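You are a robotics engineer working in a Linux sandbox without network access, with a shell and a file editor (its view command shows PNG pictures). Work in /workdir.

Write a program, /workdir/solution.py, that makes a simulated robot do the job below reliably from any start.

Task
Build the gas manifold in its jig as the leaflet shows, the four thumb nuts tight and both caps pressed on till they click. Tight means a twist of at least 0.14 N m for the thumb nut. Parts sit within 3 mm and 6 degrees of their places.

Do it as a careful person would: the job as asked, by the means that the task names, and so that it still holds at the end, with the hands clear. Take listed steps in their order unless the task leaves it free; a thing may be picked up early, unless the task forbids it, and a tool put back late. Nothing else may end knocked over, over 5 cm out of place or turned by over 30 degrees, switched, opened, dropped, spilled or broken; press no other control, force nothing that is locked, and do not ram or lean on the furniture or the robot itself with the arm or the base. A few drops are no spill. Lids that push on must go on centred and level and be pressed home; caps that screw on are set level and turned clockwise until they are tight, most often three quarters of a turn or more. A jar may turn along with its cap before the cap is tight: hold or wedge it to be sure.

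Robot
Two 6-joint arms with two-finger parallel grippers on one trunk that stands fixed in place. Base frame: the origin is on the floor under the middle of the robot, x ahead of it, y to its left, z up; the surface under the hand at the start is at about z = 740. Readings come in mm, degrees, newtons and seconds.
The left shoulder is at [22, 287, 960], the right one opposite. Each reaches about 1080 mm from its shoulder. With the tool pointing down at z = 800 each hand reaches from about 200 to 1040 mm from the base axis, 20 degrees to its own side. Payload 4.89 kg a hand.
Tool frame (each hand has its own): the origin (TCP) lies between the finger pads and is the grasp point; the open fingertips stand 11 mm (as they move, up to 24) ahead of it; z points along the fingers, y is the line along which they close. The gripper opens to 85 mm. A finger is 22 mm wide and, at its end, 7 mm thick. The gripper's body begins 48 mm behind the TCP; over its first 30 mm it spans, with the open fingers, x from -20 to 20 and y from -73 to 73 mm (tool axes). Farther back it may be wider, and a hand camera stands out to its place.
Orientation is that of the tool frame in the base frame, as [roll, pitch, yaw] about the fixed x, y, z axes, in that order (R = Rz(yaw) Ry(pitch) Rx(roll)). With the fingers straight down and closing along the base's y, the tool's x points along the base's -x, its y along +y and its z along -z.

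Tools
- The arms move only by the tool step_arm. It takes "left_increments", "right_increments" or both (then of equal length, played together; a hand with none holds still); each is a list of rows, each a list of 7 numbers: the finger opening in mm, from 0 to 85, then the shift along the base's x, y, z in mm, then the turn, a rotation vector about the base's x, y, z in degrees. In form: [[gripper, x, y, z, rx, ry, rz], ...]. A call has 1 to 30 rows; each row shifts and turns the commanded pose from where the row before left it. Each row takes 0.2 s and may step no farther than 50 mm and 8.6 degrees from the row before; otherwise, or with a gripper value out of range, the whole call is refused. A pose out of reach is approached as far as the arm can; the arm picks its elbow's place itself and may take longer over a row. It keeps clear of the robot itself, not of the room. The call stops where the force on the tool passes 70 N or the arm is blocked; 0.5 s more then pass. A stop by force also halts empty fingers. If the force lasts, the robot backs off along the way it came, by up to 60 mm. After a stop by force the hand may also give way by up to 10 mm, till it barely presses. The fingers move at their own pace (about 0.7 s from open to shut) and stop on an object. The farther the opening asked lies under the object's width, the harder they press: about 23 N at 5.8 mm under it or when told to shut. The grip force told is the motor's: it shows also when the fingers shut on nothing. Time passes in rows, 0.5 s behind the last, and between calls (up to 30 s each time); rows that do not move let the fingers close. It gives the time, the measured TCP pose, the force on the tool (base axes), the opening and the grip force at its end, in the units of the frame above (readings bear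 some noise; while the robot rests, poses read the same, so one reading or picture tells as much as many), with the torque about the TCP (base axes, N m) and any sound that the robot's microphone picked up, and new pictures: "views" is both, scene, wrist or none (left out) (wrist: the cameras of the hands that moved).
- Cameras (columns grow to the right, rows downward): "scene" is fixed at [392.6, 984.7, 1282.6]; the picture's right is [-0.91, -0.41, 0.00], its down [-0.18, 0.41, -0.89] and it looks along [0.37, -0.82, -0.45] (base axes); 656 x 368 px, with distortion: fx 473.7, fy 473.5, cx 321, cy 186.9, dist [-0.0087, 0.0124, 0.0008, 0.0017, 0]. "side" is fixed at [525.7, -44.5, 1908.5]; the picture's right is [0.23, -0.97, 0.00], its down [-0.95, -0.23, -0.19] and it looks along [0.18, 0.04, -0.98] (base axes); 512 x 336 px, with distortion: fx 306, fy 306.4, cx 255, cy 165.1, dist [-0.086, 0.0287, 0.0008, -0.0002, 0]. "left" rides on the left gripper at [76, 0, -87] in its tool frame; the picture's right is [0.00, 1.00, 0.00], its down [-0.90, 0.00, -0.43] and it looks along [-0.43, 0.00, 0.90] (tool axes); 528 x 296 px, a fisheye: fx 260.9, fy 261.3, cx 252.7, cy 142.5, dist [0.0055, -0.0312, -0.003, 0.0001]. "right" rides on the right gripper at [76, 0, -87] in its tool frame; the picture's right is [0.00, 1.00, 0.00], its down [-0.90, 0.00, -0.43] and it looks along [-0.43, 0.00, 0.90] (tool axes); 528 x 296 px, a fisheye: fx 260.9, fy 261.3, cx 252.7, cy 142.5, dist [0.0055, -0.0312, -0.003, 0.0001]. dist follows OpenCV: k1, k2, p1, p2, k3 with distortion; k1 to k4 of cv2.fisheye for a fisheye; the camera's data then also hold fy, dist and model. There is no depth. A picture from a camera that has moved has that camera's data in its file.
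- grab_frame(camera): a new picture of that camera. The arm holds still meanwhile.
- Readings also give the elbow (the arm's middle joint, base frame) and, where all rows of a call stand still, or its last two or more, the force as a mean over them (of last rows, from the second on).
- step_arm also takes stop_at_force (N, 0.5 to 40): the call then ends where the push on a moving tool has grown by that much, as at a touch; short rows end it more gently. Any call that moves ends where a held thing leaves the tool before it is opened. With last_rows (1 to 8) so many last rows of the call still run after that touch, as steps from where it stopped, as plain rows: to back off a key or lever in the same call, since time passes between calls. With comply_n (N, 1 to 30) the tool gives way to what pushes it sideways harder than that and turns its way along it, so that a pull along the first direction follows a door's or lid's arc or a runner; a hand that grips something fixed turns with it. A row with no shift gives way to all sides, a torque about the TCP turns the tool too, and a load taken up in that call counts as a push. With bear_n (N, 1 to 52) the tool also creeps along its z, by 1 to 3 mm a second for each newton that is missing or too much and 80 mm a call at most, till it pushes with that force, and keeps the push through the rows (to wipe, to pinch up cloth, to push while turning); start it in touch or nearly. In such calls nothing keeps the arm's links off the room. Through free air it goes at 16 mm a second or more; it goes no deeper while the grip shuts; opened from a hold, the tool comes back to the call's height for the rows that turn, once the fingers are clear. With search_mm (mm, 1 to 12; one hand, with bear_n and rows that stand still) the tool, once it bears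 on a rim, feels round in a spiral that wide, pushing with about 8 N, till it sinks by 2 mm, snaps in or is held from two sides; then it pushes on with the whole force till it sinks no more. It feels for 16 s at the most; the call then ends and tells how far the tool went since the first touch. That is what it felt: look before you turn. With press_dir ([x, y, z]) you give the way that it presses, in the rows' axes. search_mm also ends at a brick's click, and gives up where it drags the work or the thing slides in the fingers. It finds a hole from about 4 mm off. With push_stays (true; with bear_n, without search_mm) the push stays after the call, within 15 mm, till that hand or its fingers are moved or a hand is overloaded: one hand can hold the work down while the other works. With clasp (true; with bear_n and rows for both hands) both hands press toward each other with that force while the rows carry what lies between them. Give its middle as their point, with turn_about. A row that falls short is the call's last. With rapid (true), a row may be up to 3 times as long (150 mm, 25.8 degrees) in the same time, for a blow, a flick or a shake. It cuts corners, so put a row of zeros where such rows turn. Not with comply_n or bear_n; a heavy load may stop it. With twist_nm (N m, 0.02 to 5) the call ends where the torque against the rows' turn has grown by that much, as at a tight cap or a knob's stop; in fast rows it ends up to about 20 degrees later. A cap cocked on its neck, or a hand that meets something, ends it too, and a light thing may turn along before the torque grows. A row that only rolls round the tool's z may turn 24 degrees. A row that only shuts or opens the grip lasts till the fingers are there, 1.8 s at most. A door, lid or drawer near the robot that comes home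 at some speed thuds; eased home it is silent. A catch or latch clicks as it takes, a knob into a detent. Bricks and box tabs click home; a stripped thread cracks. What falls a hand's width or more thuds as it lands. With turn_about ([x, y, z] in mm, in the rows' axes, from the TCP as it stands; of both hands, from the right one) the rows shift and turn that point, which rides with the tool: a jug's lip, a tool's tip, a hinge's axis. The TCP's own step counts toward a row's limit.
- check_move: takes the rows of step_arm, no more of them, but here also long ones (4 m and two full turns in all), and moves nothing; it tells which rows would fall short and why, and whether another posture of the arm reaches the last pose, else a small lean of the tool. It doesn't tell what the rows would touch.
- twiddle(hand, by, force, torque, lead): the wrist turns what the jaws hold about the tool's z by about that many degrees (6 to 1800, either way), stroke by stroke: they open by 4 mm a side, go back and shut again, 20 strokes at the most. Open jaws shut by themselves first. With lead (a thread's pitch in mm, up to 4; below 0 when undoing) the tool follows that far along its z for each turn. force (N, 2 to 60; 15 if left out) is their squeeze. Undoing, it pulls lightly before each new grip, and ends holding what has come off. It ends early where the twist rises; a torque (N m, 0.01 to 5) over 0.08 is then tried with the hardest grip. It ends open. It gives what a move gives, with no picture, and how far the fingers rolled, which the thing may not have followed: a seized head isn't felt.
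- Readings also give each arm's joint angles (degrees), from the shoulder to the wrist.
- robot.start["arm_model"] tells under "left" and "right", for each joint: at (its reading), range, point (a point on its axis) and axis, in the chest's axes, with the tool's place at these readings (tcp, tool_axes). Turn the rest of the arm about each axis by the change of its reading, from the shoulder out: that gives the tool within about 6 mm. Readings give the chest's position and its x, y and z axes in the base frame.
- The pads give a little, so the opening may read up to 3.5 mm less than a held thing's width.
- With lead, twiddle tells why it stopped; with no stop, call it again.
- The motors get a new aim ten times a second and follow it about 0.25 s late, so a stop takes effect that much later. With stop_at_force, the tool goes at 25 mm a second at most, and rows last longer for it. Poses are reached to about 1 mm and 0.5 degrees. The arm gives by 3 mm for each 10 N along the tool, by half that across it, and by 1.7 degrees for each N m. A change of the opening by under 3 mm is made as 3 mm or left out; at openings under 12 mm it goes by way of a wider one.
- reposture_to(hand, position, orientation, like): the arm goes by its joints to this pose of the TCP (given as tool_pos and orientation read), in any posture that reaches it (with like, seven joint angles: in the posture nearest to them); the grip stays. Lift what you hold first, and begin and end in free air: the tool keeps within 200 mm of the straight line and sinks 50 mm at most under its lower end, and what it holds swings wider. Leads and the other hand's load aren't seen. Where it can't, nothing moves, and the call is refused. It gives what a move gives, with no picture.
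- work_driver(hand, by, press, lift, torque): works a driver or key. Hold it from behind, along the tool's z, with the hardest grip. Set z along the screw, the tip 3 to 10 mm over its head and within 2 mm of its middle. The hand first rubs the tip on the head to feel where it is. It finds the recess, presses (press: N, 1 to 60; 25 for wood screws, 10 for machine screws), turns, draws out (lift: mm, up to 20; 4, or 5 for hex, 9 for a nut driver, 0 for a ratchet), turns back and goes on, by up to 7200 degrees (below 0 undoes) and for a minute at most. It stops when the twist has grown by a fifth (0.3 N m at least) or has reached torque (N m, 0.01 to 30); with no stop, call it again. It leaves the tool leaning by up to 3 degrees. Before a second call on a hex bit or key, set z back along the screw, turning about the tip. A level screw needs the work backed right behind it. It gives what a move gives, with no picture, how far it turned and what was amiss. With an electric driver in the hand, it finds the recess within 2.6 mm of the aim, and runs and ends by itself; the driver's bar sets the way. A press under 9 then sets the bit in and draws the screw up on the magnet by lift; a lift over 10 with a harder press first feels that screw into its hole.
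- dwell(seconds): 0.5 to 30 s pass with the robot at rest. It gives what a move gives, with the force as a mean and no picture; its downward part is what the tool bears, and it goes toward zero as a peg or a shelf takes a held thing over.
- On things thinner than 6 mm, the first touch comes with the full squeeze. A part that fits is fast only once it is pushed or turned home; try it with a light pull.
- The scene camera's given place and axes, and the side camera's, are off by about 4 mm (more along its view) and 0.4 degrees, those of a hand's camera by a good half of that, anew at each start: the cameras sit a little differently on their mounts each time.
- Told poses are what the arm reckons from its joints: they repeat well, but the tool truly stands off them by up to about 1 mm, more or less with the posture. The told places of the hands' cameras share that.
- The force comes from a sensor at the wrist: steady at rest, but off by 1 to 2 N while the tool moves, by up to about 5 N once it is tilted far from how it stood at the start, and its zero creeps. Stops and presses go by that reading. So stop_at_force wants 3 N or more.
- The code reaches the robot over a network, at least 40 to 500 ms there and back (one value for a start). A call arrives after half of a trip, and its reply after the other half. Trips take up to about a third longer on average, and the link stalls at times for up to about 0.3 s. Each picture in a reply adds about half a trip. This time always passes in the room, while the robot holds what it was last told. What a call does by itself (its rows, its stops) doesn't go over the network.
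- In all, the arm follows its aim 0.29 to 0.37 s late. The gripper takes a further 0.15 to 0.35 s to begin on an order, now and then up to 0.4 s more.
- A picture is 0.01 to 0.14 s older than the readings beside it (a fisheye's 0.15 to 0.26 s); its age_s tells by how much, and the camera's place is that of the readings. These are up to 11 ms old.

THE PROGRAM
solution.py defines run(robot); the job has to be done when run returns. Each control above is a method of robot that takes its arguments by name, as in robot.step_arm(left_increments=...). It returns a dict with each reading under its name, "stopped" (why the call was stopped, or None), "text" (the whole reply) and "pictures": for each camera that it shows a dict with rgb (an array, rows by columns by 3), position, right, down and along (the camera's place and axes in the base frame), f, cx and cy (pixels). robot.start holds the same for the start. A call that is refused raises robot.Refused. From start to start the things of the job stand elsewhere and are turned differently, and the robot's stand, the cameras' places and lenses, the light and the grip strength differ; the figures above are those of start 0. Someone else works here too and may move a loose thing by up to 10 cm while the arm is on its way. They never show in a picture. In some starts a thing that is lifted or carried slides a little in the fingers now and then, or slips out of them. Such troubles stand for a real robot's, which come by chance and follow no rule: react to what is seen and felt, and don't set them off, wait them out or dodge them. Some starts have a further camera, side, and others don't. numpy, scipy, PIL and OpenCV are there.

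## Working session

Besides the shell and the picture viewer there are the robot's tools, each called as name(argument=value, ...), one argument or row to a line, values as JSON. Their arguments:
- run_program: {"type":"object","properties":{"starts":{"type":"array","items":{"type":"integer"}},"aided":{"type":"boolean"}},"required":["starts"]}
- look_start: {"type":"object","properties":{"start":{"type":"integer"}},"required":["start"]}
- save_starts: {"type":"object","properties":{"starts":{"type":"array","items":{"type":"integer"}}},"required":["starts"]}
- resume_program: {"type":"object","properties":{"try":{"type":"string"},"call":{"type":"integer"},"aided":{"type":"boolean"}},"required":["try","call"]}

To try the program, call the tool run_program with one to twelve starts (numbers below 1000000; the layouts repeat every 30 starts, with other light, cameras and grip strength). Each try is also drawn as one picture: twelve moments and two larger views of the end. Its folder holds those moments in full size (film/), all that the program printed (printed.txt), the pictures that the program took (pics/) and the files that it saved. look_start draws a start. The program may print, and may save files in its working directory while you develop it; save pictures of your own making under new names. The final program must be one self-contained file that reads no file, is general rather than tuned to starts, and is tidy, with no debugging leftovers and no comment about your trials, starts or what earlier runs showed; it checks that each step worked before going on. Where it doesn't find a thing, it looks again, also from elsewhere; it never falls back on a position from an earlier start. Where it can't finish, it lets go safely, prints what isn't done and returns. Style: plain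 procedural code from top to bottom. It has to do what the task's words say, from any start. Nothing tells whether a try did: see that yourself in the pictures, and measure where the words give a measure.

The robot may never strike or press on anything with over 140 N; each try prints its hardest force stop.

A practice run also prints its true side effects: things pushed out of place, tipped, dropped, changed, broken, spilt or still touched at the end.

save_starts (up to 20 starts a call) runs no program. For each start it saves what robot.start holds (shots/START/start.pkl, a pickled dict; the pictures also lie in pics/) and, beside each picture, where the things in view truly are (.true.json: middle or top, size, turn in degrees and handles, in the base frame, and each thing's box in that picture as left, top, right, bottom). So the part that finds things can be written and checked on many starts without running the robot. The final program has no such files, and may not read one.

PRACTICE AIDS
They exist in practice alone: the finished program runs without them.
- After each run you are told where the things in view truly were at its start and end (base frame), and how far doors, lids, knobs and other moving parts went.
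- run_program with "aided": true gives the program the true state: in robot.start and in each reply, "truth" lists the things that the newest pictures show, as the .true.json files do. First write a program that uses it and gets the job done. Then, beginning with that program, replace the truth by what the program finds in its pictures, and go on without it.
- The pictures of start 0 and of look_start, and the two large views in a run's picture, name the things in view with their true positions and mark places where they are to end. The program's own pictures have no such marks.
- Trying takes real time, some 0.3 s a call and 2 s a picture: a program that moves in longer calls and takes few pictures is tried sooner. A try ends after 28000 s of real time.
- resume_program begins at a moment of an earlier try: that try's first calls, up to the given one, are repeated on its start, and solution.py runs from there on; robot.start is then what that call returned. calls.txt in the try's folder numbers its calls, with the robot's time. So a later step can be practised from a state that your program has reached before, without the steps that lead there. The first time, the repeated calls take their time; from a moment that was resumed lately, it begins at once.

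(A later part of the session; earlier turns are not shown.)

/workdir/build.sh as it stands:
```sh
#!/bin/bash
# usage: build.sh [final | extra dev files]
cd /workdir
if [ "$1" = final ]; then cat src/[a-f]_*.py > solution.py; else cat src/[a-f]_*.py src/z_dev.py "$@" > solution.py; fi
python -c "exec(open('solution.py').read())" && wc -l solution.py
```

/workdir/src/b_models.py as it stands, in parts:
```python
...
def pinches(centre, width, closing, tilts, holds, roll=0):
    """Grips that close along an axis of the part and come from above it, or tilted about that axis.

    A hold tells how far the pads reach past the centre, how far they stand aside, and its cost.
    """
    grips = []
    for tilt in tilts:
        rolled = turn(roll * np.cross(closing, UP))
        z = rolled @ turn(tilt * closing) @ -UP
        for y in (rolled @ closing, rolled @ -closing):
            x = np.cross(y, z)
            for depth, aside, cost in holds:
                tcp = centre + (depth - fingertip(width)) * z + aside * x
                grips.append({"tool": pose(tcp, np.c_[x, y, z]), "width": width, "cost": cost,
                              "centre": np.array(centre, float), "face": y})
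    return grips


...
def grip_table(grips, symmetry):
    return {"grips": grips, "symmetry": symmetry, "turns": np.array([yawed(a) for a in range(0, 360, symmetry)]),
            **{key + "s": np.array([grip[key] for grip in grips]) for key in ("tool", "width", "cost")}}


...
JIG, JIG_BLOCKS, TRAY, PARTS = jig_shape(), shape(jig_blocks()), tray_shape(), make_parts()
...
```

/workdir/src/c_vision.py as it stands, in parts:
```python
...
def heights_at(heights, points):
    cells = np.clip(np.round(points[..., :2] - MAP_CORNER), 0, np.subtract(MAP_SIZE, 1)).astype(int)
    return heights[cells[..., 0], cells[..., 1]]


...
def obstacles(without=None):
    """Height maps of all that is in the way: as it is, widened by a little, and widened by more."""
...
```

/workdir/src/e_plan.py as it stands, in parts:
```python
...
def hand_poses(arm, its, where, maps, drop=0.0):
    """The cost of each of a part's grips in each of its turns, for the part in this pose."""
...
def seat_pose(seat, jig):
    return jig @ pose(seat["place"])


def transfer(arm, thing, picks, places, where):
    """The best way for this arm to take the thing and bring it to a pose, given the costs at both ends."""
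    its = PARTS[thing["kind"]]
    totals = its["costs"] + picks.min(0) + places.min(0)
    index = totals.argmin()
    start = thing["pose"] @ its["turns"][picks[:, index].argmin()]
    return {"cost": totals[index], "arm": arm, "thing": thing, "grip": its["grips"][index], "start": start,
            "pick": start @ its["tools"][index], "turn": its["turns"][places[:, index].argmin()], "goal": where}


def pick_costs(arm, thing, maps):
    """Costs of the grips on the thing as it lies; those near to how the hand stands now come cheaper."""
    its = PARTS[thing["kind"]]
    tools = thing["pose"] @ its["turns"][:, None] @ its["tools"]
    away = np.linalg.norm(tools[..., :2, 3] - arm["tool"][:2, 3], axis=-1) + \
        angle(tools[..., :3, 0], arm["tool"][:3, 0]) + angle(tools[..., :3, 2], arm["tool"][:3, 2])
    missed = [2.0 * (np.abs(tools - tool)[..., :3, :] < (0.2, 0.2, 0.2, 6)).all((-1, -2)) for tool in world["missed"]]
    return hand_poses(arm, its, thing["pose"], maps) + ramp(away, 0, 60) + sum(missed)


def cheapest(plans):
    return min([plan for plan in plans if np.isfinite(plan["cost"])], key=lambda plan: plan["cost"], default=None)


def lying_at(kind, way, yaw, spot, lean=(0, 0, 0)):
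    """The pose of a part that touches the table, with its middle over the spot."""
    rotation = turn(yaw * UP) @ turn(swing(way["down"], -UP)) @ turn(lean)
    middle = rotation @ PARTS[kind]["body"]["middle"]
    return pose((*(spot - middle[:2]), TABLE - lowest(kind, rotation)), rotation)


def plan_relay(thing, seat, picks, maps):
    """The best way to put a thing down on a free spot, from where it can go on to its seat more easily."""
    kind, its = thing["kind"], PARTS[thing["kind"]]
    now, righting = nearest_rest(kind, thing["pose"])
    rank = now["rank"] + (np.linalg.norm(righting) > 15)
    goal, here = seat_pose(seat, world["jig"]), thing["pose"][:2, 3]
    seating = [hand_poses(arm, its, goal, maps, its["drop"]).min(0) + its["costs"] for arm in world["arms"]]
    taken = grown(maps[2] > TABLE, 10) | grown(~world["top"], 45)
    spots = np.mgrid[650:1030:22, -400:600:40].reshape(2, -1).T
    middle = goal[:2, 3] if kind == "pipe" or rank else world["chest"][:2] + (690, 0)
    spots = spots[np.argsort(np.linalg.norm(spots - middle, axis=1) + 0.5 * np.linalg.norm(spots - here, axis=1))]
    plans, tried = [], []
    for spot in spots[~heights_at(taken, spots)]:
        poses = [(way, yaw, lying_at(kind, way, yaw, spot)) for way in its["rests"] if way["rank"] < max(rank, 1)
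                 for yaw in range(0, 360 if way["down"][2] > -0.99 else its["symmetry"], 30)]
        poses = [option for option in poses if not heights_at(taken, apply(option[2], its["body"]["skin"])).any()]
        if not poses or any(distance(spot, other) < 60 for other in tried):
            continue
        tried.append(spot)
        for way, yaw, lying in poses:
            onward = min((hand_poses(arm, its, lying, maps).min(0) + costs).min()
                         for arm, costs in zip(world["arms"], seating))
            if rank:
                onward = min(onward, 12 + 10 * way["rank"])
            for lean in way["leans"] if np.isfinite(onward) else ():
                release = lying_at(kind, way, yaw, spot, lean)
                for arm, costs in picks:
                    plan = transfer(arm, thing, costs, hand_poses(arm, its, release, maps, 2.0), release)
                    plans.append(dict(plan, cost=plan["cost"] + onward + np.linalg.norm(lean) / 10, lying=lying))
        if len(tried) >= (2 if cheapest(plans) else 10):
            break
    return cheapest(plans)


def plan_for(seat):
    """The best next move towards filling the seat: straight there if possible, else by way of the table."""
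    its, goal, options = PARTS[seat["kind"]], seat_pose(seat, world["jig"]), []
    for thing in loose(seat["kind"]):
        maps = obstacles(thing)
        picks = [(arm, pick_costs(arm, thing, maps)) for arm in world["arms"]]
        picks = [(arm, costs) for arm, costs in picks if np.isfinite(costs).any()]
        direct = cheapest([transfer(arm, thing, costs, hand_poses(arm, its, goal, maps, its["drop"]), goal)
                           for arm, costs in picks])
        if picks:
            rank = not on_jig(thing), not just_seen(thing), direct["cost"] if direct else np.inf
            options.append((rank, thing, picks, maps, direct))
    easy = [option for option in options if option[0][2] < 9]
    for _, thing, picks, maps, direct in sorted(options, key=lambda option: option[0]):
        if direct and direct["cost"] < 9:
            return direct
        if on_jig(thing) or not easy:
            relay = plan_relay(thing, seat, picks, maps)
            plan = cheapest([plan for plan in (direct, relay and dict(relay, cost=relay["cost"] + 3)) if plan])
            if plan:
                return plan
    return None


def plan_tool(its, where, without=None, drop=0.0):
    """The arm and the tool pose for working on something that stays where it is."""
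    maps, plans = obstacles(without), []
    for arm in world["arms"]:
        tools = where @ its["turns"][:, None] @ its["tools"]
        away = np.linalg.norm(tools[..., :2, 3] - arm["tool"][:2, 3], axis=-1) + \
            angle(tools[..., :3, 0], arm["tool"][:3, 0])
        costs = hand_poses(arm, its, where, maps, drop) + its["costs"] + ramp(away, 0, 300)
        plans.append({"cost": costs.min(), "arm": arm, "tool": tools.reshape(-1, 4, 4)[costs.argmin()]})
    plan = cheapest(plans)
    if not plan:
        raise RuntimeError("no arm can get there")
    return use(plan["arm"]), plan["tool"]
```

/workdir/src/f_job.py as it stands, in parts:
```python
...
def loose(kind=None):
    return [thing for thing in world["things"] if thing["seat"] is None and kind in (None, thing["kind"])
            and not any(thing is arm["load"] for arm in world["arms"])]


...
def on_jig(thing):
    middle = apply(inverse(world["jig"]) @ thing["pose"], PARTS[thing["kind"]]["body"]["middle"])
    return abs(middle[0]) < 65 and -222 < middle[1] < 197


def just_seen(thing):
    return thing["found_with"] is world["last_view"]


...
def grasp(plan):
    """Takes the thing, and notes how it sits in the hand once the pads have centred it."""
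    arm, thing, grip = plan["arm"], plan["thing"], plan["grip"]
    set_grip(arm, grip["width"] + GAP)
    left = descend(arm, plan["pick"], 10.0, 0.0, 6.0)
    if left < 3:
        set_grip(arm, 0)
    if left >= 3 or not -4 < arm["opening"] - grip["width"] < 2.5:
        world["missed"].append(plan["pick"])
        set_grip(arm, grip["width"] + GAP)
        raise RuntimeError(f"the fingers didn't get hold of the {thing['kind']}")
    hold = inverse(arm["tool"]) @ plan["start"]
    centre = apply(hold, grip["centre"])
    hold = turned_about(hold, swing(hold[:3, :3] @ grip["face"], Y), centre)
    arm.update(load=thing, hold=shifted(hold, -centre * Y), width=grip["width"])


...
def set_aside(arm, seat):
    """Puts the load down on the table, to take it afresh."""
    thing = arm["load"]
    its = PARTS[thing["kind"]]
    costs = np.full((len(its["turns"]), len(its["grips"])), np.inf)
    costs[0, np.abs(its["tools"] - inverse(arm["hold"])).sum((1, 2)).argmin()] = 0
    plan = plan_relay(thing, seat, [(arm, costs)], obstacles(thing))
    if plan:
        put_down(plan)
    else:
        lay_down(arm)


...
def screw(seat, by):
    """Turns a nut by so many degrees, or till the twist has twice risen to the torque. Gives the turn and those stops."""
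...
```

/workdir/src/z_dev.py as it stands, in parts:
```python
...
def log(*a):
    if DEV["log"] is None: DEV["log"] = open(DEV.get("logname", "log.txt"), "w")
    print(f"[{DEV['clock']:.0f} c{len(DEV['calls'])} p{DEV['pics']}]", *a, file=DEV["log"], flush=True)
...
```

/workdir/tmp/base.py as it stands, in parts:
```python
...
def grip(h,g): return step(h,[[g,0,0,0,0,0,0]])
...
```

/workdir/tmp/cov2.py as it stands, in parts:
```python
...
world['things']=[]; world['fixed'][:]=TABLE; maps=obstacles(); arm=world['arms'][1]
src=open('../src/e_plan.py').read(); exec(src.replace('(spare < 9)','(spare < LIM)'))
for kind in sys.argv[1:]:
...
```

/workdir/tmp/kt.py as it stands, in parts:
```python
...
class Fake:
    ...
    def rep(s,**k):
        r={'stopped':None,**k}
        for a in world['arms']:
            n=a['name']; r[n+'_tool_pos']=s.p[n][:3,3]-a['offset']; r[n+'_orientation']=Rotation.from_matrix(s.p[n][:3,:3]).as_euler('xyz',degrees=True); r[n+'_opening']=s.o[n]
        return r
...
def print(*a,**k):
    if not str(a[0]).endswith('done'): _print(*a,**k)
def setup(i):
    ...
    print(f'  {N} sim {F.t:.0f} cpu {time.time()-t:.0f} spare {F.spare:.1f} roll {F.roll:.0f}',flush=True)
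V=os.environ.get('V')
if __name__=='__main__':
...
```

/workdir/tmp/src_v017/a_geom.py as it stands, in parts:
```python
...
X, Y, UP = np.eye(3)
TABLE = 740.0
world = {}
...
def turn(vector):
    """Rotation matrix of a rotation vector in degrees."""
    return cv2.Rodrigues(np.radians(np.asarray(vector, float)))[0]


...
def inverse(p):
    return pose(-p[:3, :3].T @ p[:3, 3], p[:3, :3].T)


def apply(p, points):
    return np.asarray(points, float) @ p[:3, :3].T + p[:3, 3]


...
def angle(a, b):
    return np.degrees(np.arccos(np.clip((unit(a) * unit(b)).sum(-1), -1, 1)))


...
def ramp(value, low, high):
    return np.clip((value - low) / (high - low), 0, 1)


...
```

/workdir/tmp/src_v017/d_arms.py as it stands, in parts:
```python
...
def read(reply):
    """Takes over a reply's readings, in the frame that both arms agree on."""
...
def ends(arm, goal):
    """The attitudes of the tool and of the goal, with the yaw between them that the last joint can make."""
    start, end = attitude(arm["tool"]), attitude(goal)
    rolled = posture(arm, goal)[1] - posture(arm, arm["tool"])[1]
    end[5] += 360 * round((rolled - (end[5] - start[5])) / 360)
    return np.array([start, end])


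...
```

View /workdir/tmp/a.png

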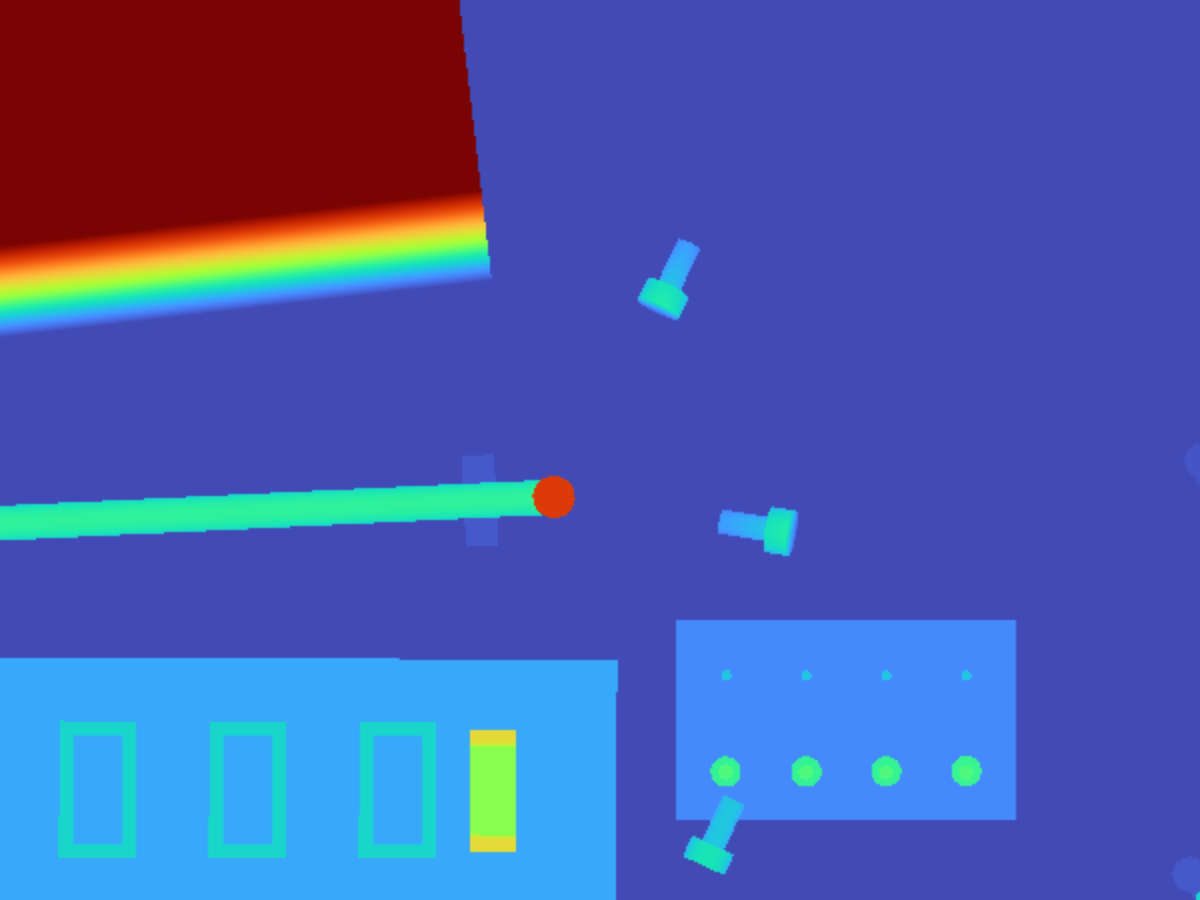

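```bash
cd /workdir && python - <<'E'
def sub(f,a,b):
    s=open(f).read(); assert s.count(a)==1,(f,a,s.count(a))
    open(f,'w').write(s.replace(a,b))
f='src/b_models.py'
sub(f,'''"cost": cost,
                              "centre": np.array(centre, float), "face": y})''','''"cost": cost,
                              "centre": np.array(centre, float), "face": y, "give": 4})''')
f='src/e_plan.py'
sub(f,'''def transfer(arm, thing, picks, places, where):
    """The best way for this arm to take the thing and bring it to a pose, given the costs at both ends."""
    its = PARTS[thing["kind"]]
''','''def rough_grips(thing):
    """Pinches from all round on a thing as it lies. It may turn in them, so they only serve to fetch it."""
    its, back, grips = PARTS[thing["kind"]], inverse(thing["pose"]), []
    centre = apply(thing["pose"], its["grips"][0]["centre"])
    points = apply(thing["pose"], its["body"]["points"]) - centre
    for yaw in range(0, 180, 15):
        along, closing, _ = turn(yaw * UP).T
        across = points[np.abs(points @ along) < 14] @ closing
        middle, width = centre + (across.min() + across.max()) / 2 * closing, round(np.ptp(across))
        for tilt in np.arange(-48, 49, 12) if width < 62 else ():
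            deepest = (-points[:, 2].min() - 1.5 - 11 * abs(np.sin(np.radians(tilt)))) / np.cos(np.radians(tilt))
            holds = [(min(deepest, depth), 0, width / 6 - depth / 4) for depth in (8, 2)]
            grips += [dict(grip, tool=back @ grip["tool"], centre=apply(back, middle), face=back[:3, :3] @ grip["face"],
                           give=width - 4) for grip in pinches(middle, width, closing, (tilt,), holds)]
    return grip_table(grips, 360)


def transfer(arm, thing, its, picks, places, where):
    """The best way for this arm to take the thing and bring it to a pose, given its grips' costs at both ends."""
''')
sub(f,'''def pick_costs(arm, thing, maps):
    """Costs of the grips on the thing as it lies; those near to how the hand stands now come cheaper."""
    its = PARTS[thing["kind"]]
    tools = thing["pose"] @ its["turns"][:, None] @ its["tools"]
    away = np.linalg.norm(tools[..., :2, 3] - arm["tool"][:2, 3], axis=-1) + \\
        angle(tools[..., :3, 0], arm["tool"][:3, 0]) + angle(tools[..., :3, 2], arm["tool"][:3, 2])
    missed = [2.0 * (np.abs(tools - tool)[..., :3, :] < (0.2, 0.2, 0.2, 6)).all((-1, -2)) for tool in world["missed"]]
    return hand_poses(arm, its, thing["pose"], maps) + ramp(away, 0, 60) + sum(missed)
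''','''def pick_costs(thing, its, maps):
    """For each arm that can take the thing, its grips' costs. Those near to how the hand stands come cheaper."""
    tools, picks = thing["pose"] @ its["turns"][:, None] @ its["tools"], []
    missed = [2.0 * (np.abs(tools - tool)[..., :3, :] < (0.2, 0.2, 0.2, 6)).all((-1, -2)) for tool in world["missed"]]
    for arm in world["arms"]:
        away = np.linalg.norm(tools[..., :2, 3] - arm["tool"][:2, 3], axis=-1) + \\
            angle(tools[..., :3, 0], arm["tool"][:3, 0]) + angle(tools[..., :3, 2], arm["tool"][:3, 2])
        picks.append((arm, hand_poses(arm, its, thing["pose"], maps) + ramp(away, 0, 60) + sum(missed)))
    return [(arm, costs) for arm, costs in picks if np.isfinite(costs).any()]
''')
sub(f,'def plan_relay(thing, seat, picks, maps):','def plan_relay(thing, seat, grips, picks, maps):')
sub(f,'plan = transfer(arm, thing, costs, hand_poses(arm, its, release, maps, 2.0), release)','plan = transfer(arm, thing, grips, costs, hand_poses(arm, grips, release, maps, 2.0), release)')
sub(f,'''    for spot in spots[~heights_at(taken, spots)]:
        poses = [(way, yaw, lying_at(kind, way, yaw, spot)) for way in its["rests"] if way["rank"] < max(rank, 1)
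                 for yaw in range(0, 360 if way["down"][2] > -0.99 else its["symmetry"], 30)]''','''    ways = [way for way in its["rests"] if way["rank"] < max(rank + (grips is not its), 1)]
    for spot in spots[~heights_at(taken, spots)]:
        poses = [(way, yaw, lying_at(kind, way, yaw, spot)) for way in ways
                 for yaw in range(0, 360 if way["down"][2] > -0.99 else grips["symmetry"], 30)]''')
s=open(f).read()
i=s.index('def plan_for'); j=s.index('def plan_tool')
s=s[:i]+'''def plan_for(seat):
    """The best next move towards filling the seat: straight there if possible, else by way of the table."""
    its, goal, options = PARTS[seat["kind"]], seat_pose(seat, world["jig"]), []
    for thing in loose(seat["kind"]):
        maps = obstacles(thing)
        picks = pick_costs(thing, its, maps)
        direct = cheapest([transfer(arm, thing, its, costs, hand_poses(arm, its, goal, maps, its["drop"]), goal)
                           for arm, costs in picks])
        rank = not on_jig(thing), not just_seen(thing), direct["cost"] if direct else np.inf
        options.append((rank, thing, picks, maps, direct))
    options.sort(key=lambda option: option[0])
    easy = [option for option in options if option[0][2] < 9]
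    for _, thing, picks, maps, direct in options:
        if direct and direct["cost"] < 9:
            return direct
        if picks and (on_jig(thing) or not easy):
            relay = plan_relay(thing, seat, its, picks, maps)
            plan = cheapest([plan for plan in (direct, relay and dict(relay, cost=relay["cost"] + 3)) if plan])
            if plan:
                return plan
    for _, thing, _, maps, _ in options:
        grips = rough_grips(thing)
        picks = pick_costs(thing, grips, maps)
        plan = picks and plan_relay(thing, seat, grips, picks, maps)
        if plan:
            return plan
    return None


'''+s[j:]
open(f,'w').write(s)
f='src/f_job.py'
sub(f,'not -4 < arm["opening"] - grip["width"] < 2.5','not -grip["give"] < arm["opening"] - grip["width"] < 2.5')
sub(f,'width=grip["width"])','width=min(grip["width"], arm["opening"] + 4))')
sub(f,'plan_relay(thing, seat, [(arm, costs)], obstacles(thing))','plan_relay(thing, seat, its, [(arm, costs)], obstacles(thing))')
E
cd tmp; export OMP_NUM_THREADS=1 OPENBLAS_NUM_THREADS=1; python kt.py 24; cat > cov3.py <<'E'
exec(open('kt.py').read().split("V=os.environ")[0])
setup(3); F=world['robot']=Fake(); read(F.rep())
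world['things']=[]; world['fixed'][:]=TABLE; maps=obstacles(); arm=world['arms'][1]
for kind in sys.argv[1:]:
    its=PARTS[kind]
    for way in its['rests']:
        print(kind,way['down'])
        for a in (12,):
            row=[]
            for yaw in range(0,360,20):
                r=1130
                while r>=900:
                    w=lying_at(kind,way,yaw,np.array([22,-287])+r*np.array([np.cos(np.radians(a)),np.sin(np.radians(a))]))
                    if np.isfinite(hand_poses(arm,its,w,maps)).any(): row.append(str(r)); break
                    if np.isfinite(hand_poses(arm,rough_grips({'kind':kind,'pose':w}),w,maps)).any(): row.append(f'{r}*'); break
                    r-=20
                else: row.append('-')
            print('  ',a,*row,flush=True)
E
python cov3.py valve nut "test point cap" > o1.txt & python cov3.py saddle seal "inlet cap" pipe > o2.txt; wait; cat o1.txt o2.txt
```

```text
24 [805. 163.]
     relay nut [1061.  -87.  749.] 9.0 r t36 y15 -> [732. -89. 745.] r t36 y10
  {'inspect': 20, 'grasp': 20} sim 849 cpu 14 spare 12.1 roll 163
valve [-0. -0. -1.]
   12 1070* 1070* 1070* 1070* 1070* 1030* 1030* 1050* 1070* 1070* 1070 1070* 1070* 1070* 1030* 1030* 1050* 1070*
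valve [0. 1. 0.]
   12 1070* 1070* 1070* 1050* 1050* 1010 1030* 1050* 1070* 1070* 1070* 1070* 1070* 1050* 1010* 1030* 1050* 1070*
valve [-0. -1. -0.]
   12 1070* 1070* 1070* 1070* 1070* 1030* 1010* 1030* 1070* 1070* 1070* 1070* 1070* 1070* 1030* 1010 1030* 1050*
nut [ 0.98  0.   -0.21]
   12 1070 1070 1070 1070* 1070* 1070 1070* 1070* 1070* 1070 1090 1070 1070* 1070* 1070* 1070 1070 1070*
nut [1. 0. 0.]
   12 1070 1090 1090 1070 1070* 1070 1070 1070* 1070* 1070 1090 1090 1070 1070* 1070 1070 1070* 1070*
nut [0. 0. 1.]
   12 1070 1090 1090 1070 1090 1090 1070 1090 1090 1070 1090 1090 1070 1090 1090 1070 1090 1090
nut [-0. -0. -1.]
   12 1070 1070 1070 1070 1070 1070 1070 1070 1070 1070 1070 1070 1070 1070 1070 1070 1070 1070
test point cap [-0. -0. -1.]
   12 1070 1070 1070 1070 1070 1070 1070 1070 1070 1070 1070 1070 1070 1070 1070 1070 1070 1070
test point cap [1. 0. 0.]
   12 1070* 1070 1070* 1070* 1070* 1070* 1070* 1070* 1070* 1070* 1070* 1070* 1070* 1070* 1070* 1070* 1070* 1070*
test point cap [0. 0. 1.]
   12 1070 1070 1070 1070 1070 1070 1070 1070 1070 1070 1070 1070 1070 1070 1070 1070 1070 1070
saddle [-0. -0. -1.]
   12 1070 1070 1070 1070* 1070* 1070 1070 1070* 1070* 1070 1070 1070 1070* 1070* 1070 1070 1070* 1070*
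saddle [0. 1. 0.]
   12 1070* 1070* 1070* 1070* 1070* 1070* 1070* 1070* 1070* 1070* 1070* 1070* 1070* 1070* 1070* 1070* 1070* 1070*
saddle [0.7  0.   0.72]
   12 1070* 1070 1070* 1070* 1070* 1070* 1070* 1070* 1070* 1070 1070 1070 1070* 1070* 1070* 1070* 1070* 1070*
saddle [0. 0. 1.]
   12 1070* 1070 1070 1070* 1070* 1070* 1070* 1070* 1070* 1070* 1070 1070 1070* 1070* 1070* 1070* 1070* 1070*
seal [-0. -0. -1.]
   12 1070* 1070* 1070* 1070* 1070* 1070* 1070* 1070* 1070* 1070* 1070* 1070* 1070* 1070* 1070* 1070* 1070* 1070*
seal [1. 0. 0.]
   12 1070* 1070* 1070* 1070* 1070* 1070* 1070* 1070* 1070* 1070* 1070* 1070 1070* 1070* 1070* 1070* 1070* 1070*
inlet cap [-0. -0. -1.]
   12 1070 1070 1070 1070 1070 1070 1070 1070 1070 1070 1070 1070 1070 1070 1070 1070 1070 1070
inlet cap [1. 0. 0.]
   12 1070 1070 1070 1070* 1070* 1070* 1070* 1070* 1070* 1070 1070 1070 1070* 1070* 1070* 1070* 1070* 1070*
inlet cap [0. 0. 1.]
   12 1070 1070 1070 1070 1070 1070 1070 1070 1070 1070 1070 1070 1070 1070 1070 1070 1070 1070
pipe [-0. -0. -1.]
   12 1050* 1030 1050 1070* 1070* 1070* 1070* 1070* 1070* 1050 1030 1050* 1050 1070* 1050* 1050* 1050* 1070*
pipe [0.98 0.   0.18]
   12 1050* 1030* 1050* 1070* 1070* 1090* 1070* 1070* 1070* 1050* 1030* 1050* 1050* 1050* 1050* 1050* 1070* 1070*
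pipe [-0.98  0.    0.18]
   12 1050* 1030* 1050* 1070* 1070* 1070* 1070* 1070* 1070* 1050* 1030* 1050* 1070* 1070* 1070* 1050* 1050* 1050*
```

```bash
cd /workdir && python - <<'E'
def sub(f,a,b):
    s=open(f).read(); assert s.count(a)==1,(f,a,s.count(a))
    open(f,'w').write(s.replace(a,b))
f='src/e_plan.py'
sub(f,'''width / 6 - depth / 4) for depth in (8, 2)]''','''width / 6 - depth / 4) for depth in (8, 2) if deepest > 0]''')
E
cat > src/y_strip.py <<'E'

_run2 = run
def run(robot):
    global TIGHT
    _run2(robot)
    if world["jig"][0, 3] > 830 and world["seats"][-1]["done"]:
        for TIGHT in (0.2, 0.26, 0.33, 0.42, 0.55, 0.75):
            log("STRIP", TIGHT); 
            try: r = screw(world["seats"][14], 180)
            except Exception as e: log(e); break
            log("STRIP", TIGHT, r)
            if r[1] < 2: break
E
./build.sh src/y_strip.py
```

```text
1715 solution.py
```

run_program(
  starts=[24,14,26,1],
  aided=true,
)

```text
start 24: the program ran to its end; ended at 1942 s after 787 calls; force stops 0; side effects: none; picture: runs/018_start24/film.png
truly, at the start (base frame, mm): manifold pipe middle [941.0, 156.0, 773.0], turned -87.0 degrees; stud valve middle [724.0, 373.0, 760.0], turned 90.0 degrees; pipe saddle middle [753.0, -364.0, 752.0], turned -29.0 degrees; stud valve middle [837.0, 622.0, 760.0], turned 16.0 degrees; pipe saddle middle [702.0, 65.0, 752.0], turned 17.0 degrees; stud valve middle [783.0, 452.0, 760.0], turned 32.0 degrees; pipe saddle middle [956.0, -367.0, 752.0], turned 135.0 degrees; stud valve middle [886.0, 501.0, 760.0], turned 18.0 degrees; pipe saddle middle [672.0, -20.0, 752.0], turned 137.0 degrees; thumb nut middle [782.0, -110.0, 753.0], turned -125.0 degrees; thumb nut middle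 [707.0, -174.0, 749.0], turned -121.0 degrees; thumb nut middle [937.0, -131.0, 749.0], turned 38.0 degrees; thumb nut middle [1062.0, -89.0, 749.0], turned -70.0 degrees; inlet dust cap middle [663.0, 539.0, 749.0], turned 55.0 degrees; test point cap middle [658.0, 233.0, 748.0], turned -87.0 degrees
truly, at the end (base frame, mm): manifold pipe middle [804.0, 148.0, 807.0], turned -90.0 degrees; stud valve middle [797.0, 50.0, 772.0], turned -89.0 degrees; spigot seal middle [804.0, 274.0, 780.0], turned -66.0 degrees; pipe saddle middle [805.0, 50.0, 790.0], turned -88.0 degrees; stud valve middle [797.0, 275.0, 772.0], turned -89.0 degrees; pipe saddle middle [805.0, 275.0, 790.0], turned 91.0 degrees; stud valve middle [797.0, 125.0, 772.0], turned -89.0 degrees; pipe saddle middle [805.0, 125.0, 790.0], turned 92.0 degrees; stud valve middle [797.0, 200.0, 772.0], turned -89.0 degrees; pipe saddle middle [805.0, 200.0, 790.0], turned 91.0 degrees; thumb nut middle [824.0, 125.0, 797.0], turned 22.0 degrees; thumb nut middle [824.0, 275.0, 797.0], turned -10.0 degrees; thumb nut middle [824.0, 200.0, 797.0], turned 165.0 degrees; thumb nut middle [824.0, 50.0, 797.0], turned 12.0 degrees; inlet dust cap middle [805.0, -35.0, 836.0], turned -5.0 degrees; test point cap middle [804.0, 307.0, 813.0], turned -102.0 degrees
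1942 ('The manifold is built.',)
sim 1942 s, real 2382 s, cpu 52, pics 106

start 14: the program ran to its end; ended at 2368 s after 939 calls; force stops 0; side effects: none; picture: runs/018_start14/film.png
truly, at the start (base frame, mm): manifold pipe middle [980.0, 99.0, 773.0], turned -90.0 degrees; stud valve middle [766.0, 362.0, 760.0], turned 98.0 degrees; pipe saddle middle [743.0, 116.0, 752.0], turned -107.0 degrees; stud valve middle [727.0, 238.0, 760.0], turned -88.0 degrees; pipe saddle middle [699.0, -253.0, 752.0], turned -33.0 degrees; stud valve middle [1024.0, 388.0, 760.0], turned 26.0 degrees; pipe saddle middle [764.0, 26.0, 752.0], turned -4.0 degrees; stud valve middle [789.0, 544.0, 760.0], turned 28.0 degrees; pipe saddle middle [708.0, -155.0, 752.0], turned -23.0 degrees; thumb nut middle [775.0, -173.0, 749.0], turned 9.0 degrees; thumb nut middle [705.0, 50.0, 749.0], turned 171.0 degrees; thumb nut middle [1034.0, -93.0, 749.0], turned 71.0 degrees; thumb nut middle [711.0, -20.0, 749.0], turned -163.0 degrees; inlet dust cap middle [956.0, 422.0, 749.0], turned 156.0 degrees; test point cap middle [1039.0, 255.0, 748.0], turned -8.0 degrees
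truly, at the end (base frame, mm): manifold pipe middle [855.0, 99.0, 807.0], turned -90.0 degrees; stud valve middle [847.0, 75.0, 772.0], turned -89.0 degrees; pipe saddle middle [854.0, 0.0, 790.0], turned 92.0 degrees; stud valve middle [847.0, 225.0, 772.0], turned -89.0 degrees; pipe saddle middle [854.0, 75.0, 790.0], turned -89.0 degrees; stud valve middle [847.0, 0.0, 772.0], turned -89.0 degrees; pipe saddle middle [854.0, 224.0, 790.0], turned 91.0 degrees; stud valve middle [847.0, 150.0, 772.0], turned -91.0 degrees; pipe saddle middle [854.0, 149.0, 790.0], turned 89.0 degrees; thumb nut middle [874.0, 75.0, 797.0], turned 152.0 degrees; thumb nut middle [874.0, 225.0, 797.0], turned 120.0 degrees; thumb nut middle [874.0, 0.0, 797.0], turned 93.0 degrees; thumb nut middle [874.0, 149.0, 797.0], turned 140.0 degrees; inlet dust cap middle [855.0, -85.0, 836.0], turned 126.0 degrees; test point cap middle [854.0, 257.0, 813.0], turned 4.0 degrees; leaflet middle [1172.0, 205.0, 873.0], turned -90.0 degrees
230 (RuntimeError("the valve didn't go into its seat"),)
354 (RuntimeError('the valve slipped out of the fingers'),)
723 (RuntimeError('the saddle slipped out of the fingers'),)
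2261 ('The manifold is built.',)
sim 2261 s, real 2821 s, cpu 73, pics 139

start 26: the program ran to its end; ended at 2392 s after 884 calls; force stops 0; side effects: none; picture: runs/018_start26/film.png
truly, at the start (base frame, mm): manifold pipe middle [995.0, -35.0, 773.0], turned 87.0 degrees; stud valve middle [727.0, 415.0, 760.0], turned -7.0 degrees; pipe saddle middle [726.0, -54.0, 752.0], turned 119.0 degrees; stud valve middle [757.0, 137.0, 760.0], turned -41.0 degrees; pipe saddle middle [703.0, -238.0, 752.0], turned 21.0 degrees; stud valve middle [969.0, 491.0, 760.0], turned 64.0 degrees; pipe saddle middle [985.0, -284.0, 752.0], turned -154.0 degrees; stud valve middle [710.0, 239.0, 760.0], turned -82.0 degrees; pipe saddle middle [910.0, -438.0, 752.0], turned -176.0 degrees; thumb nut middle [744.0, 19.0, 749.0], turned -110.0 degrees; thumb nut middle [916.0, -317.0, 757.0], turned 33.0 degrees; thumb nut middle [762.0, -425.0, 749.0], turned -89.0 degrees; thumb nut middle [766.0, -276.0, 749.0], turned -170.0 degrees; inlet dust cap middle [913.0, 326.0, 749.0], turned 105.0 degrees; test point cap middle [1003.0, 232.0, 748.0], turned 96.0 degrees
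truly, at the end (base frame, mm): manifold pipe middle [855.0, 49.0, 807.0], turned -90.0 degrees; stud valve middle [847.0, 25.0, 772.0], turned -89.0 degrees; pipe saddle middle [854.0, 175.0, 790.0], turned 91.0 degrees; stud valve middle [847.0, 100.0, 772.0], turned -89.0 degrees; pipe saddle middle [855.0, 99.0, 790.0], turned 91.0 degrees; stud valve middle [847.0, -50.0, 772.0], turned -89.0 degrees; pipe saddle middle [855.0, -50.0, 790.0], turned -88.0 degrees; stud valve middle [847.0, 175.0, 772.0], turned -89.0 degrees; pipe saddle middle [855.0, 25.0, 790.0], turned -89.0 degrees; thumb nut middle [874.0, 100.0, 797.0], turned -11.0 degrees; thumb nut middle [874.0, -50.0, 797.0], turned -37.0 degrees; thumb nut middle [874.0, 175.0, 797.0], turned -153.0 degrees; thumb nut middle [874.0, 25.0, 797.0], turned 165.0 degrees; inlet dust cap middle [856.0, -134.0, 836.0], turned 91.0 degrees; test point cap middle [854.0, 208.0, 813.0], turned 110.0 degrees; leaflet middle [1155.0, 139.0, 873.0], turned -88.0 degrees
842 (RuntimeError('the saddle slipped out of the fingers'),)
2160 ('The manifold is built.',)
sim 2160 s, real 2715 s, cpu 52, pics 115

start 1: the program ran to its end; ended at 2974 s after 1133 calls; force stops 0; side effects: none; picture: runs/018_start1/film.png
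truly, at the start (base frame, mm): manifold pipe middle [971.0, 183.0, 773.0], turned 103.0 degrees; stud valve middle [704.0, 246.0, 760.0], turned -64.0 degrees; pipe saddle middle [1043.0, -227.0, 752.0], turned -67.0 degrees; stud valve middle [797.0, 326.0, 760.0], turned 164.0 degrees; pipe saddle middle [705.0, -140.0, 752.0], turned 144.0 degrees; stud valve middle [761.0, 39.0, 760.0], turned -174.0 degrees; pipe saddle middle [712.0, -216.0, 752.0], turned -106.0 degrees; stud valve middle [810.0, 433.0, 760.0], turned 100.0 degrees; pipe saddle middle [833.0, -411.0, 752.0], turned 136.0 degrees; thumb nut middle [1028.0, -87.0, 749.0], turned -76.0 degrees; thumb nut middle [988.0, -310.0, 749.0], turned 73.0 degrees; thumb nut middle [809.0, -252.0, 749.0], turned -156.0 degrees; thumb nut middle [734.0, -312.0, 749.0], turned 136.0 degrees; inlet dust cap middle [922.0, 510.0, 749.0], turned 108.0 degrees; test point cap middle [868.0, 515.0, 748.0], turned 156.0 degrees
truly, at the end (base frame, mm): manifold pipe middle [855.0, 49.0, 807.0], turned -90.0 degrees; stud valve middle [847.0, 175.0, 772.0], turned -89.0 degrees; pipe saddle middle [855.0, -50.0, 790.0], turned -89.0 degrees; stud valve middle [848.0, 25.0, 772.0], turned -89.0 degrees; pipe saddle middle [854.0, 175.0, 790.0], turned 92.0 degrees; stud valve middle [847.0, 100.0, 772.0], turned -90.0 degrees; pipe saddle middle [855.0, 25.0, 790.0], turned 91.0 degrees; stud valve middle [847.0, -50.0, 772.0], turned -89.0 degrees; pipe saddle middle [854.0, 100.0, 790.0], turned 90.0 degrees; thumb nut middle [874.0, -50.0, 797.0], turned 120.0 degrees; thumb nut middle [875.0, 25.0, 797.0], turned 96.0 degrees; thumb nut middle [874.0, 99.0, 797.0], turned 156.0 degrees; thumb nut middle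 [874.0, 175.0, 797.0], turned 137.0 degrees; inlet dust cap middle [855.0, -135.0, 836.0], turned 63.0 degrees; test point cap middle [854.0, 207.0, 813.0], turned 96.0 degrees; leaflet middle [1178.0, 26.0, 873.0], turned -93.0 degrees
445 (RuntimeError("the fingers didn't get hold of the seal"),)
1095 (RuntimeError("the fingers didn't get hold of the saddle"),)
2689 ('The manifold is built.',)
sim 2689 s, real 3310 s, cpu 126, pics 196
```

```bash
cd /workdir; for r in 14 26 1; do echo == $r; sed -n '/STRIP/,$p' runs/018_start$r/log.txt | cut -c1-200; done; echo; sed -n 1,75p runs/018_start14/log.txt | cut -c1-220
```

```text
== 14
[2261 c915 p139] STRIP 0.2
[2272 c921 p140]   descend left -0.5 lateral [-0.1  0.1]
[2287 c923 p140]     twiddle the twist at the wrist rose to the torque asked for {'fingers rolled': 18.0}
[2303 c925 p140]     twiddle the twist at the wrist rose to the torque asked for {'fingers rolled': 21.0}
[2306 c927 p140] STRIP 0.2 (39.0, 2)
[2306 c927 p140] STRIP 0.26
[2313 c933 p141]   descend left -0.5 lateral [-0.5 -0.4]
[2343 c935 p141]     twiddle it turns too hard, or the strokes slip, at about 0.25 N m {'fingers rolled': 140.0}
[2365 c937 p141]     twiddle  {'fingers rolled': 180.0}
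[2368 c939 p141] STRIP 0.26 (320.0, 0)
== 26
[2160 c824 p115] STRIP 0.2
[2176 c834 p116]   descend left 0.0 lateral [-0.2  0.3]
[2190 c836 p116]     twiddle the twist at the wrist rose to the torque asked for {'fingers rolled': 1.0}
[2204 c838 p116]     twiddle the twist at the wrist rose to the torque asked for {'fingers rolled': 1.0}
[2207 c840 p116] STRIP 0.2 (12.0, 2)
[2207 c840 p116] STRIP 0.26
[2219 c849 p117]   descend left 0.3 lateral [-0.7 -0.3]
[2233 c851 p117]     twiddle the twist at the wrist rose to the torque asked for {'fingers rolled': 8.0}
[2252 c856 p117]     twiddle the twist at the wrist rose to the torque asked for {'fingers rolled': 8.0}
[2255 c858 p117] STRIP 0.26 (16.0, 2)
[2255 c858 p117] STRIP 0.33
[2262 c863 p118]   descend left -0.8 lateral [-0. -0.]
[2276 c865 p118]     twiddle the twist at the wrist rose to the torque asked for {'fingers rolled': 8.0}
[2293 c867 p118]     twiddle the twist at the wrist rose to the torque asked for {'fingers rolled': 27.0}
[2296 c869 p118] STRIP 0.33 (35.0, 2)
[2296 c869 p118] STRIP 0.42
[2307 c878 p119]   descend left 0.2 lateral [ 0.6 -0.6]
[2347 c880 p119]     twiddle it turns too hard, or the strokes slip, at about 0.40 N m {'fingers rolled': 127.0}
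[2389 c882 p119]     twiddle the twist at the wrist rose to the torque asked for {'fingers rolled': 100.0}
[2392 c884 p119] STRIP 0.42 (227.0, 1)
== 1
[2689 c1057 p196] STRIP 0.2
[2702 c1064 p197]   descend left -0.7 lateral [-0.4 -0.1]
[2717 c1066 p197]     twiddle the twist at the wrist rose to the torque asked for {'fingers rolled': 1.0}
[2736 c1071 p197]     twiddle the twist at the wrist rose to the torque asked for {'fingers rolled': 1.0}
[2739 c1073 p197] STRIP 0.2 (12.0, 2)
[2739 c1073 p197] STRIP 0.26
[2752 c1082 p198]   descend left 0.3 lateral [-0.1 -0.3]
[2766 c1084 p198]     twiddle the twist at the wrist rose to the torque asked for {'fingers rolled': 8.0}
[2781 c1086 p198]     twiddle the twist at the wrist rose to the torque asked for {'fingers rolled': 1.0}
[2784 c1088 p198] STRIP 0.26 (14.0, 2)
[2784 c1088 p198] STRIP 0.33
[2798 c1097 p199]   descend left 0.2 lateral [ 0.2 -0.3]
[2812 c1099 p199]     twiddle the twist at the wrist rose to the torque asked for {'fingers rolled': 8.0}
[2830 c1103 p199]     twiddle the twist at the wrist rose to the torque asked for {'fingers rolled': 8.0}
[2833 c1105 p199] STRIP 0.33 (16.0, 2)
[2833 c1105 p199] STRIP 0.42
[2843 c1111 p200]   descend left 0.0 lateral [-0.5 -0.1]
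[2857 c1113 p200]     twiddle the twist at the wrist rose to the torque asked for {'fingers rolled': 8.0}
[2874 c1116 p200]     twiddle the twist at the wrist rose to the torque asked for {'fingers rolled': 8.0}
[2877 c1118 p200] STRIP 0.42 (16.0, 2)
[2877 c1118 p200] STRIP 0.55
[2886 c1124 p201]   descend left -0.4 lateral [ 0.3 -0.1]
[2925 c1126 p201]     twiddle it turns too hard, or the strokes slip, at about 0.48 N m {'fingers rolled': 112.0}
[2971 c1131 p201]     twiddle it turns too hard, or the strokes slip, at about 0.52 N m {'fingers rolled': 139.0}
[2974 c1133 p201] STRIP 0.55 (251.0, 0)

[90 c47 p22] jig [854.8 112.  740. ] [(array([-0.7, -0.3, -2.6]), array([ 0. ,  0. , -0.4])), (array([ 1.1, -0.8,  3.5]), array([-0. ,  0.2,  0. ]))]
[90 c47 p22] things 19 True
[90 c47 p22] plan direct 1.0 valve [726. 237. 760.] tilt 0 s0.86 true-est [1.1 0.7 0.4] tilt 0 | l [733. 238. 774.] tilt 0 cam -0.0 yaw 2 -> l [855. 224. 787.] tilt 0 cam -0.0 yaw 0
[112 c51 p24] search valve 0 [733.5 237.6 739.6]
[132 c57 p27]   found valve [704. 289. 759.] tilt 0 s0.89 true-est [0.9 0.1 0.5] tilt 0 shown 0.96
[132 c57 p27] plan direct 1.0 valve [704. 289. 759.] tilt 0 s0.89 true-est [0.9 0.1 0.5] tilt 0 | l [712. 288. 774.] tilt 0 cam -0.0 yaw -7 -> l [855. 224. 787.] tilt 0 cam -0.0 yaw 0
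[139 c61 p29]   found valve [705. 289. 760.] tilt 0 s0.88 true-est [ 0.2 -0.3  0.4] tilt 0 shown 0.97
[139 c61 p29] plan direct 0.0 valve [705. 289. 760.] tilt 0 s0.88 true-est [ 0.2 -0.3  0.4] tilt 0 | l [712. 288. 774.] tilt 0 cam -0.0 yaw -7 -> l [855. 224. 787.] tilt 0 cam -0.0 yaw 0
[152 c69 p29]   descend left 0.2 lateral [0.1 0.5]
[154 c70 p29]   grasp opening 24.0
[159 c74 p30]   hover jig [ 0.4  0.3 -0.1] valve [847. 225. 787.] tilt 0 s0.88 true-est [-0.2 -0.7 -0.1] tilt 0
[165 c77 p30]   descend left -0.2 lateral [0.3 0.1]
[169 c81 p31]   seated True valve [847. 224. 772.] tilt 0 s0.88 true-est [ 0.8 -0.4  0. ] tilt 0
[169 c81 p31] ## valve at 112 mm: done
[169 c81 p31] plan direct 1.3 valve [787. 543. 760.] tilt 0 s0.84 true-est [2.  0.7 0.3] tilt 0 | l [783. 550. 775.] tilt 0 cam -0.0 yaw 119 -> l [855. 149. 787.] tilt 0 cam -0.0 yaw 0
[177 c86 p33]   found valve [788. 544. 760.] tilt 0 s0.86 true-est [ 0.7 -0.4  0.4] tilt 0 shown 1.00
[177 c86 p33] plan direct 0.3 valve [788. 544. 760.] tilt 0 s0.86 true-est [ 0.7 -0.4  0.4] tilt 0 | l [785. 551. 774.] tilt 0 cam -0.0 yaw 119 -> l [855. 149. 787.] tilt 0 cam -0.0 yaw 0
[188 c92 p33]   descend left 0.1 lateral [-0.1  0.3]
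[190 c93 p33]   grasp opening 24.0
[197 c97 p34]   hover jig [-0.1  0.5  0.1] valve [848. 150. 787.] tilt 0 s0.86 true-est [ 0.1 -0.1  0. ] tilt 0
[206 c104 p34]   descend left 9.6 lateral [-0.4 -0.2]
[211 c105 p34]     step_arm stopped in row 4 (left hand): it sank and bears again, or is held from two  {'the left tool went since the first touch': [-1.4, 0.4, 0.2]}
[213 c108 p35]   hover jig [0.1 0.2 0.1] valve [848. 150. 787.] tilt 0 s0.86 true-est [ 1.5 -0.2 -9.1] tilt 0
[222 c115 p35]   descend left 9.0 lateral [-0.3 -0.1]
[228 c116 p35]     step_arm stopped in row 4 (left hand): it sank and bears again, or is held from two  {'the left tool went since the first touch': [-2.0, 0.4, 0.3]}
[230 c117 p35] ## the valve didn't go into its seat
[246 c127 p35]   descend left -4.9 lateral [ 0.3 -0.7]
[252 c130 p35] plan direct 0.1 valve [760. -77. 760.] tilt 0 s0.86 | l [760. -84. 775.] tilt 0 cam -0.0 yaw -90 -> l [855. 149. 787.] tilt 0 cam -0.0 yaw 0
[256 c134 p37]   found valve [760. -79. 759.] tilt 0 s0.85 true-est [0.3 0.6 0.5] tilt 0 shown 1.00
[256 c134 p37] plan direct 0.2 valve [760. -79. 759.] tilt 0 s0.85 true-est [0.3 0.6 0.5] tilt 0 | l [760. -86. 774.] tilt 0 cam -0.0 yaw -90 -> l [855. 149. 787.] tilt 0 cam -0.0 yaw 0
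[266 c139 p37]   descend left 0.5 lateral [-0.1 -0.3]
[267 c140 p37]   grasp opening 24.0
[274 c144 p38]   hover jig [0.1 0.3 0.1] valve [847. 150. 788.] tilt 0 s0.85 true-est [-0.4 -0.5  0.3] tilt 0
[280 c148 p38]   descend left -0.6 lateral [ 0.3 -0.2]
[285 c152 p39]   seated True valve [847. 149. 772.] tilt 0 s0.85 true-est [-0.3 -0.4  0. ] tilt 0
[285 c152 p39] ## valve at 38 mm: done
[285 c152 p39] plan direct 1.8 valve [765. 361. 760.] tilt 0 s0.87 true-est [0.7 0.5 0.2] tilt 0 | l [758. 360. 775.] tilt 0 cam -0.0 yaw 9 -> l [855.  74. 787.] tilt 0 cam -0.0 yaw -180
[292 c157 p41]   found valve [766. 362. 760.] tilt 0 s0.86 true-est [-0.   0.2  0.3] tilt 0 shown 1.00
[292 c157 p41] plan direct 0.8 valve [766. 362. 760.] tilt 0 s0.86 true-est [-0.   0.2  0.3] tilt 0 | l [759. 361. 774.] tilt 0 cam -0.0 yaw 8 -> l [855.  74. 787.] tilt 0 cam -0.0 yaw -180
[305 c165 p41]   descend left -0.2 lateral [ 0.5 -0.1]
[306 c166 p41]   grasp opening 24.0
[315 c170 p42]   hover jig [0.8 0.7 0.6] valve [847.  75. 787.] tilt 0 s0.86 true-est [-0.5 -0.8 -0.4] tilt 0
[325 c177 p42]   descend left 2.2 lateral [ 0.  -0.5]
[329 c181 p43]   seated True valve [847.  74. 772.] tilt 0 s0.86 true-est [0.7 0.6 0. ] tilt 0
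[329 c181 p43] ## valve at -38 mm: done
[329 c181 p43] plan direct 8.9 valve [1023.  387.  760.] tilt 0 s0.81 true-est [0.5 1.2 0.3] tilt 0 | l [1016.  392.  776.] tilt 12 cam -0.0 yaw 117 -> l [855.   4. 788.] tilt 12 cam -0.0 yaw 0
[342 c186 p45]   found valve [1024.  388.  759.] tilt 0 s0.87 true-est [0.4 0.2 0.6] tilt 0 shown 1.00
[342 c186 p45] plan direct 7.9 valve [1024.  388.  759.] tilt 0 s0.87 true-est [0.4 0.2 0.6] tilt 0 | l [1017.  393.  776.] tilt 12 cam -0.0 yaw 117 -> l [855.   4. 788.] tilt 12 cam -0.0 yaw 0
[351 c190 p45]   descend left 0.2 lateral [ 0.5 -0.7]
[352 c191 p45]   grasp opening 25.5
[354 c192 p45]     step_arm stopped in row 4 (left hand): the held thing left the tool; the commanded p {}
[354 c192 p45] ## the valve slipped out of the fingers
[356 c193 p45] search valve 0 [1023.5  396.1  761.2]
[366 c199 p48]   found valve [1025.  388.  760.] tilt 0 s0.88 true-est [0.8 0.6 0.2] tilt 0 shown 1.00
[366 c199 p48] plan direct 9.0 valve [1025.  388.  760.] tilt 0 s0.88 true-est [0.8 0.6 0.2] tilt 0 | l [1018.  393.  776.] tilt 12 cam 0.0 yaw 118 -> l [855.   4. 788.] tilt 12 cam -0.0 yaw 0
[377 c204 p50]   found valve [1025.  389.  759.] tilt 0 s0.87 true-est [0.5 0.3 0.5] tilt 0 shown 1.00
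[377 c204 p50] plan direct 8.0 valve [1025.  389.  759.] tilt 0 s0.87 true-est [0.5 0.3 0.5] tilt 0 | l [1018.  393.  776.] tilt 12 cam -0.0 yaw 118 -> l [855.   4. 788.] tilt 12 cam -0.0 yaw 0
[388 c210 p50]   descend left 0.0 lateral [ 0.2 -0.2]
[390 c211 p50]   grasp opening 25.5
[397 c215 p51]   hover jig [-0.8  0.6  0.5] valve [848.  -0. 788.] tilt 0 s0.87 true-est [ 0.3 -0.9 -0.6] tilt 4
[405 c220 p51]   descend left 0.2 lateral [ 0.4 -0.2]
[410 c224 p52]   seated True valve [847.  -1. 772.] tilt 0 s0.87 true-est [-0.4 -0.4  0. ] tilt 0
[410 c224 p52] ## valve at -112 mm: done
[410 c224 p52] plan direct 4.9 seal [ 864. -166.  764.] tilt 0 s0.85 true-est [0.5 0.6 0. ] tilt 0 | l [ 861. -164.  788.] tilt 24 cam 0.4 yaw -30 -> l [852. 224. 804.] tilt 24 cam 0.4 yaw 0
[417 c229 p54]   found seal [ 864. -165.  764.] tilt 0 s0.88 true-est [ 0.3 -0.1  0.1] tilt 0 shown 1.00
[417 c229 p54] plan direct 3.9 seal [ 864. -165.  764.] tilt 0 s0.88 true-est [ 0.3 -0.1  0.1] tilt 0 | l [ 861. -163.  788.] tilt 24 cam 0.4 yaw -30 -> l [852. 224. 804.] tilt 24 cam 0.4 yaw 0
[430 c237 p54]   descend left 0.2 lateral [ 0.3 -0.4]
[432 c238 p54]   grasp opening 13.2
[439 c242 p55]   hover jig [ 0.  -0.1  0. ] seal [855. 224. 798.] tilt 0 s0.88 true-est [ 0.8  0.2 -0.2] tilt 0
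[450 c249 p55]   descend left -0.3 lateral [ 0.7 -0.3]
[455 c253 p56]   seated True seal [855. 224. 780.] tilt 0 s0.88 true-est [ 1.2 -0.5  0. ] tilt 0
[455 c253 p56] ## seal at 112 mm: done
[455 c253 p56] plan direct 4.1 seal [ 863. -285.  764.] tilt 0 s0.82 true-est [ 0.6  0.5 -0. ] tilt 0 | r [ 857. -285.  786.] tilt 16 cam 0.3 yaw -0 -> r [849. 146. 802.] tilt 16 cam 0.3 yaw 30
[464 c258 p58]   found seal [ 865. -285.  764.] tilt 0 s0.88 true-est [-0.6  0.1  0.1] tilt 0 shown 1.00
[464 c258 p58] plan direct 4.4 seal [ 865. -285.  764.] tilt 0 s0.88 true-est [-0.6  0.1  0.1] tilt 0 | r [ 866. -279.  786.] tilt 16 cam 0.3 yaw -105 -> r [849. 146. 802.] tilt 16 cam 0.3 yaw 30
```

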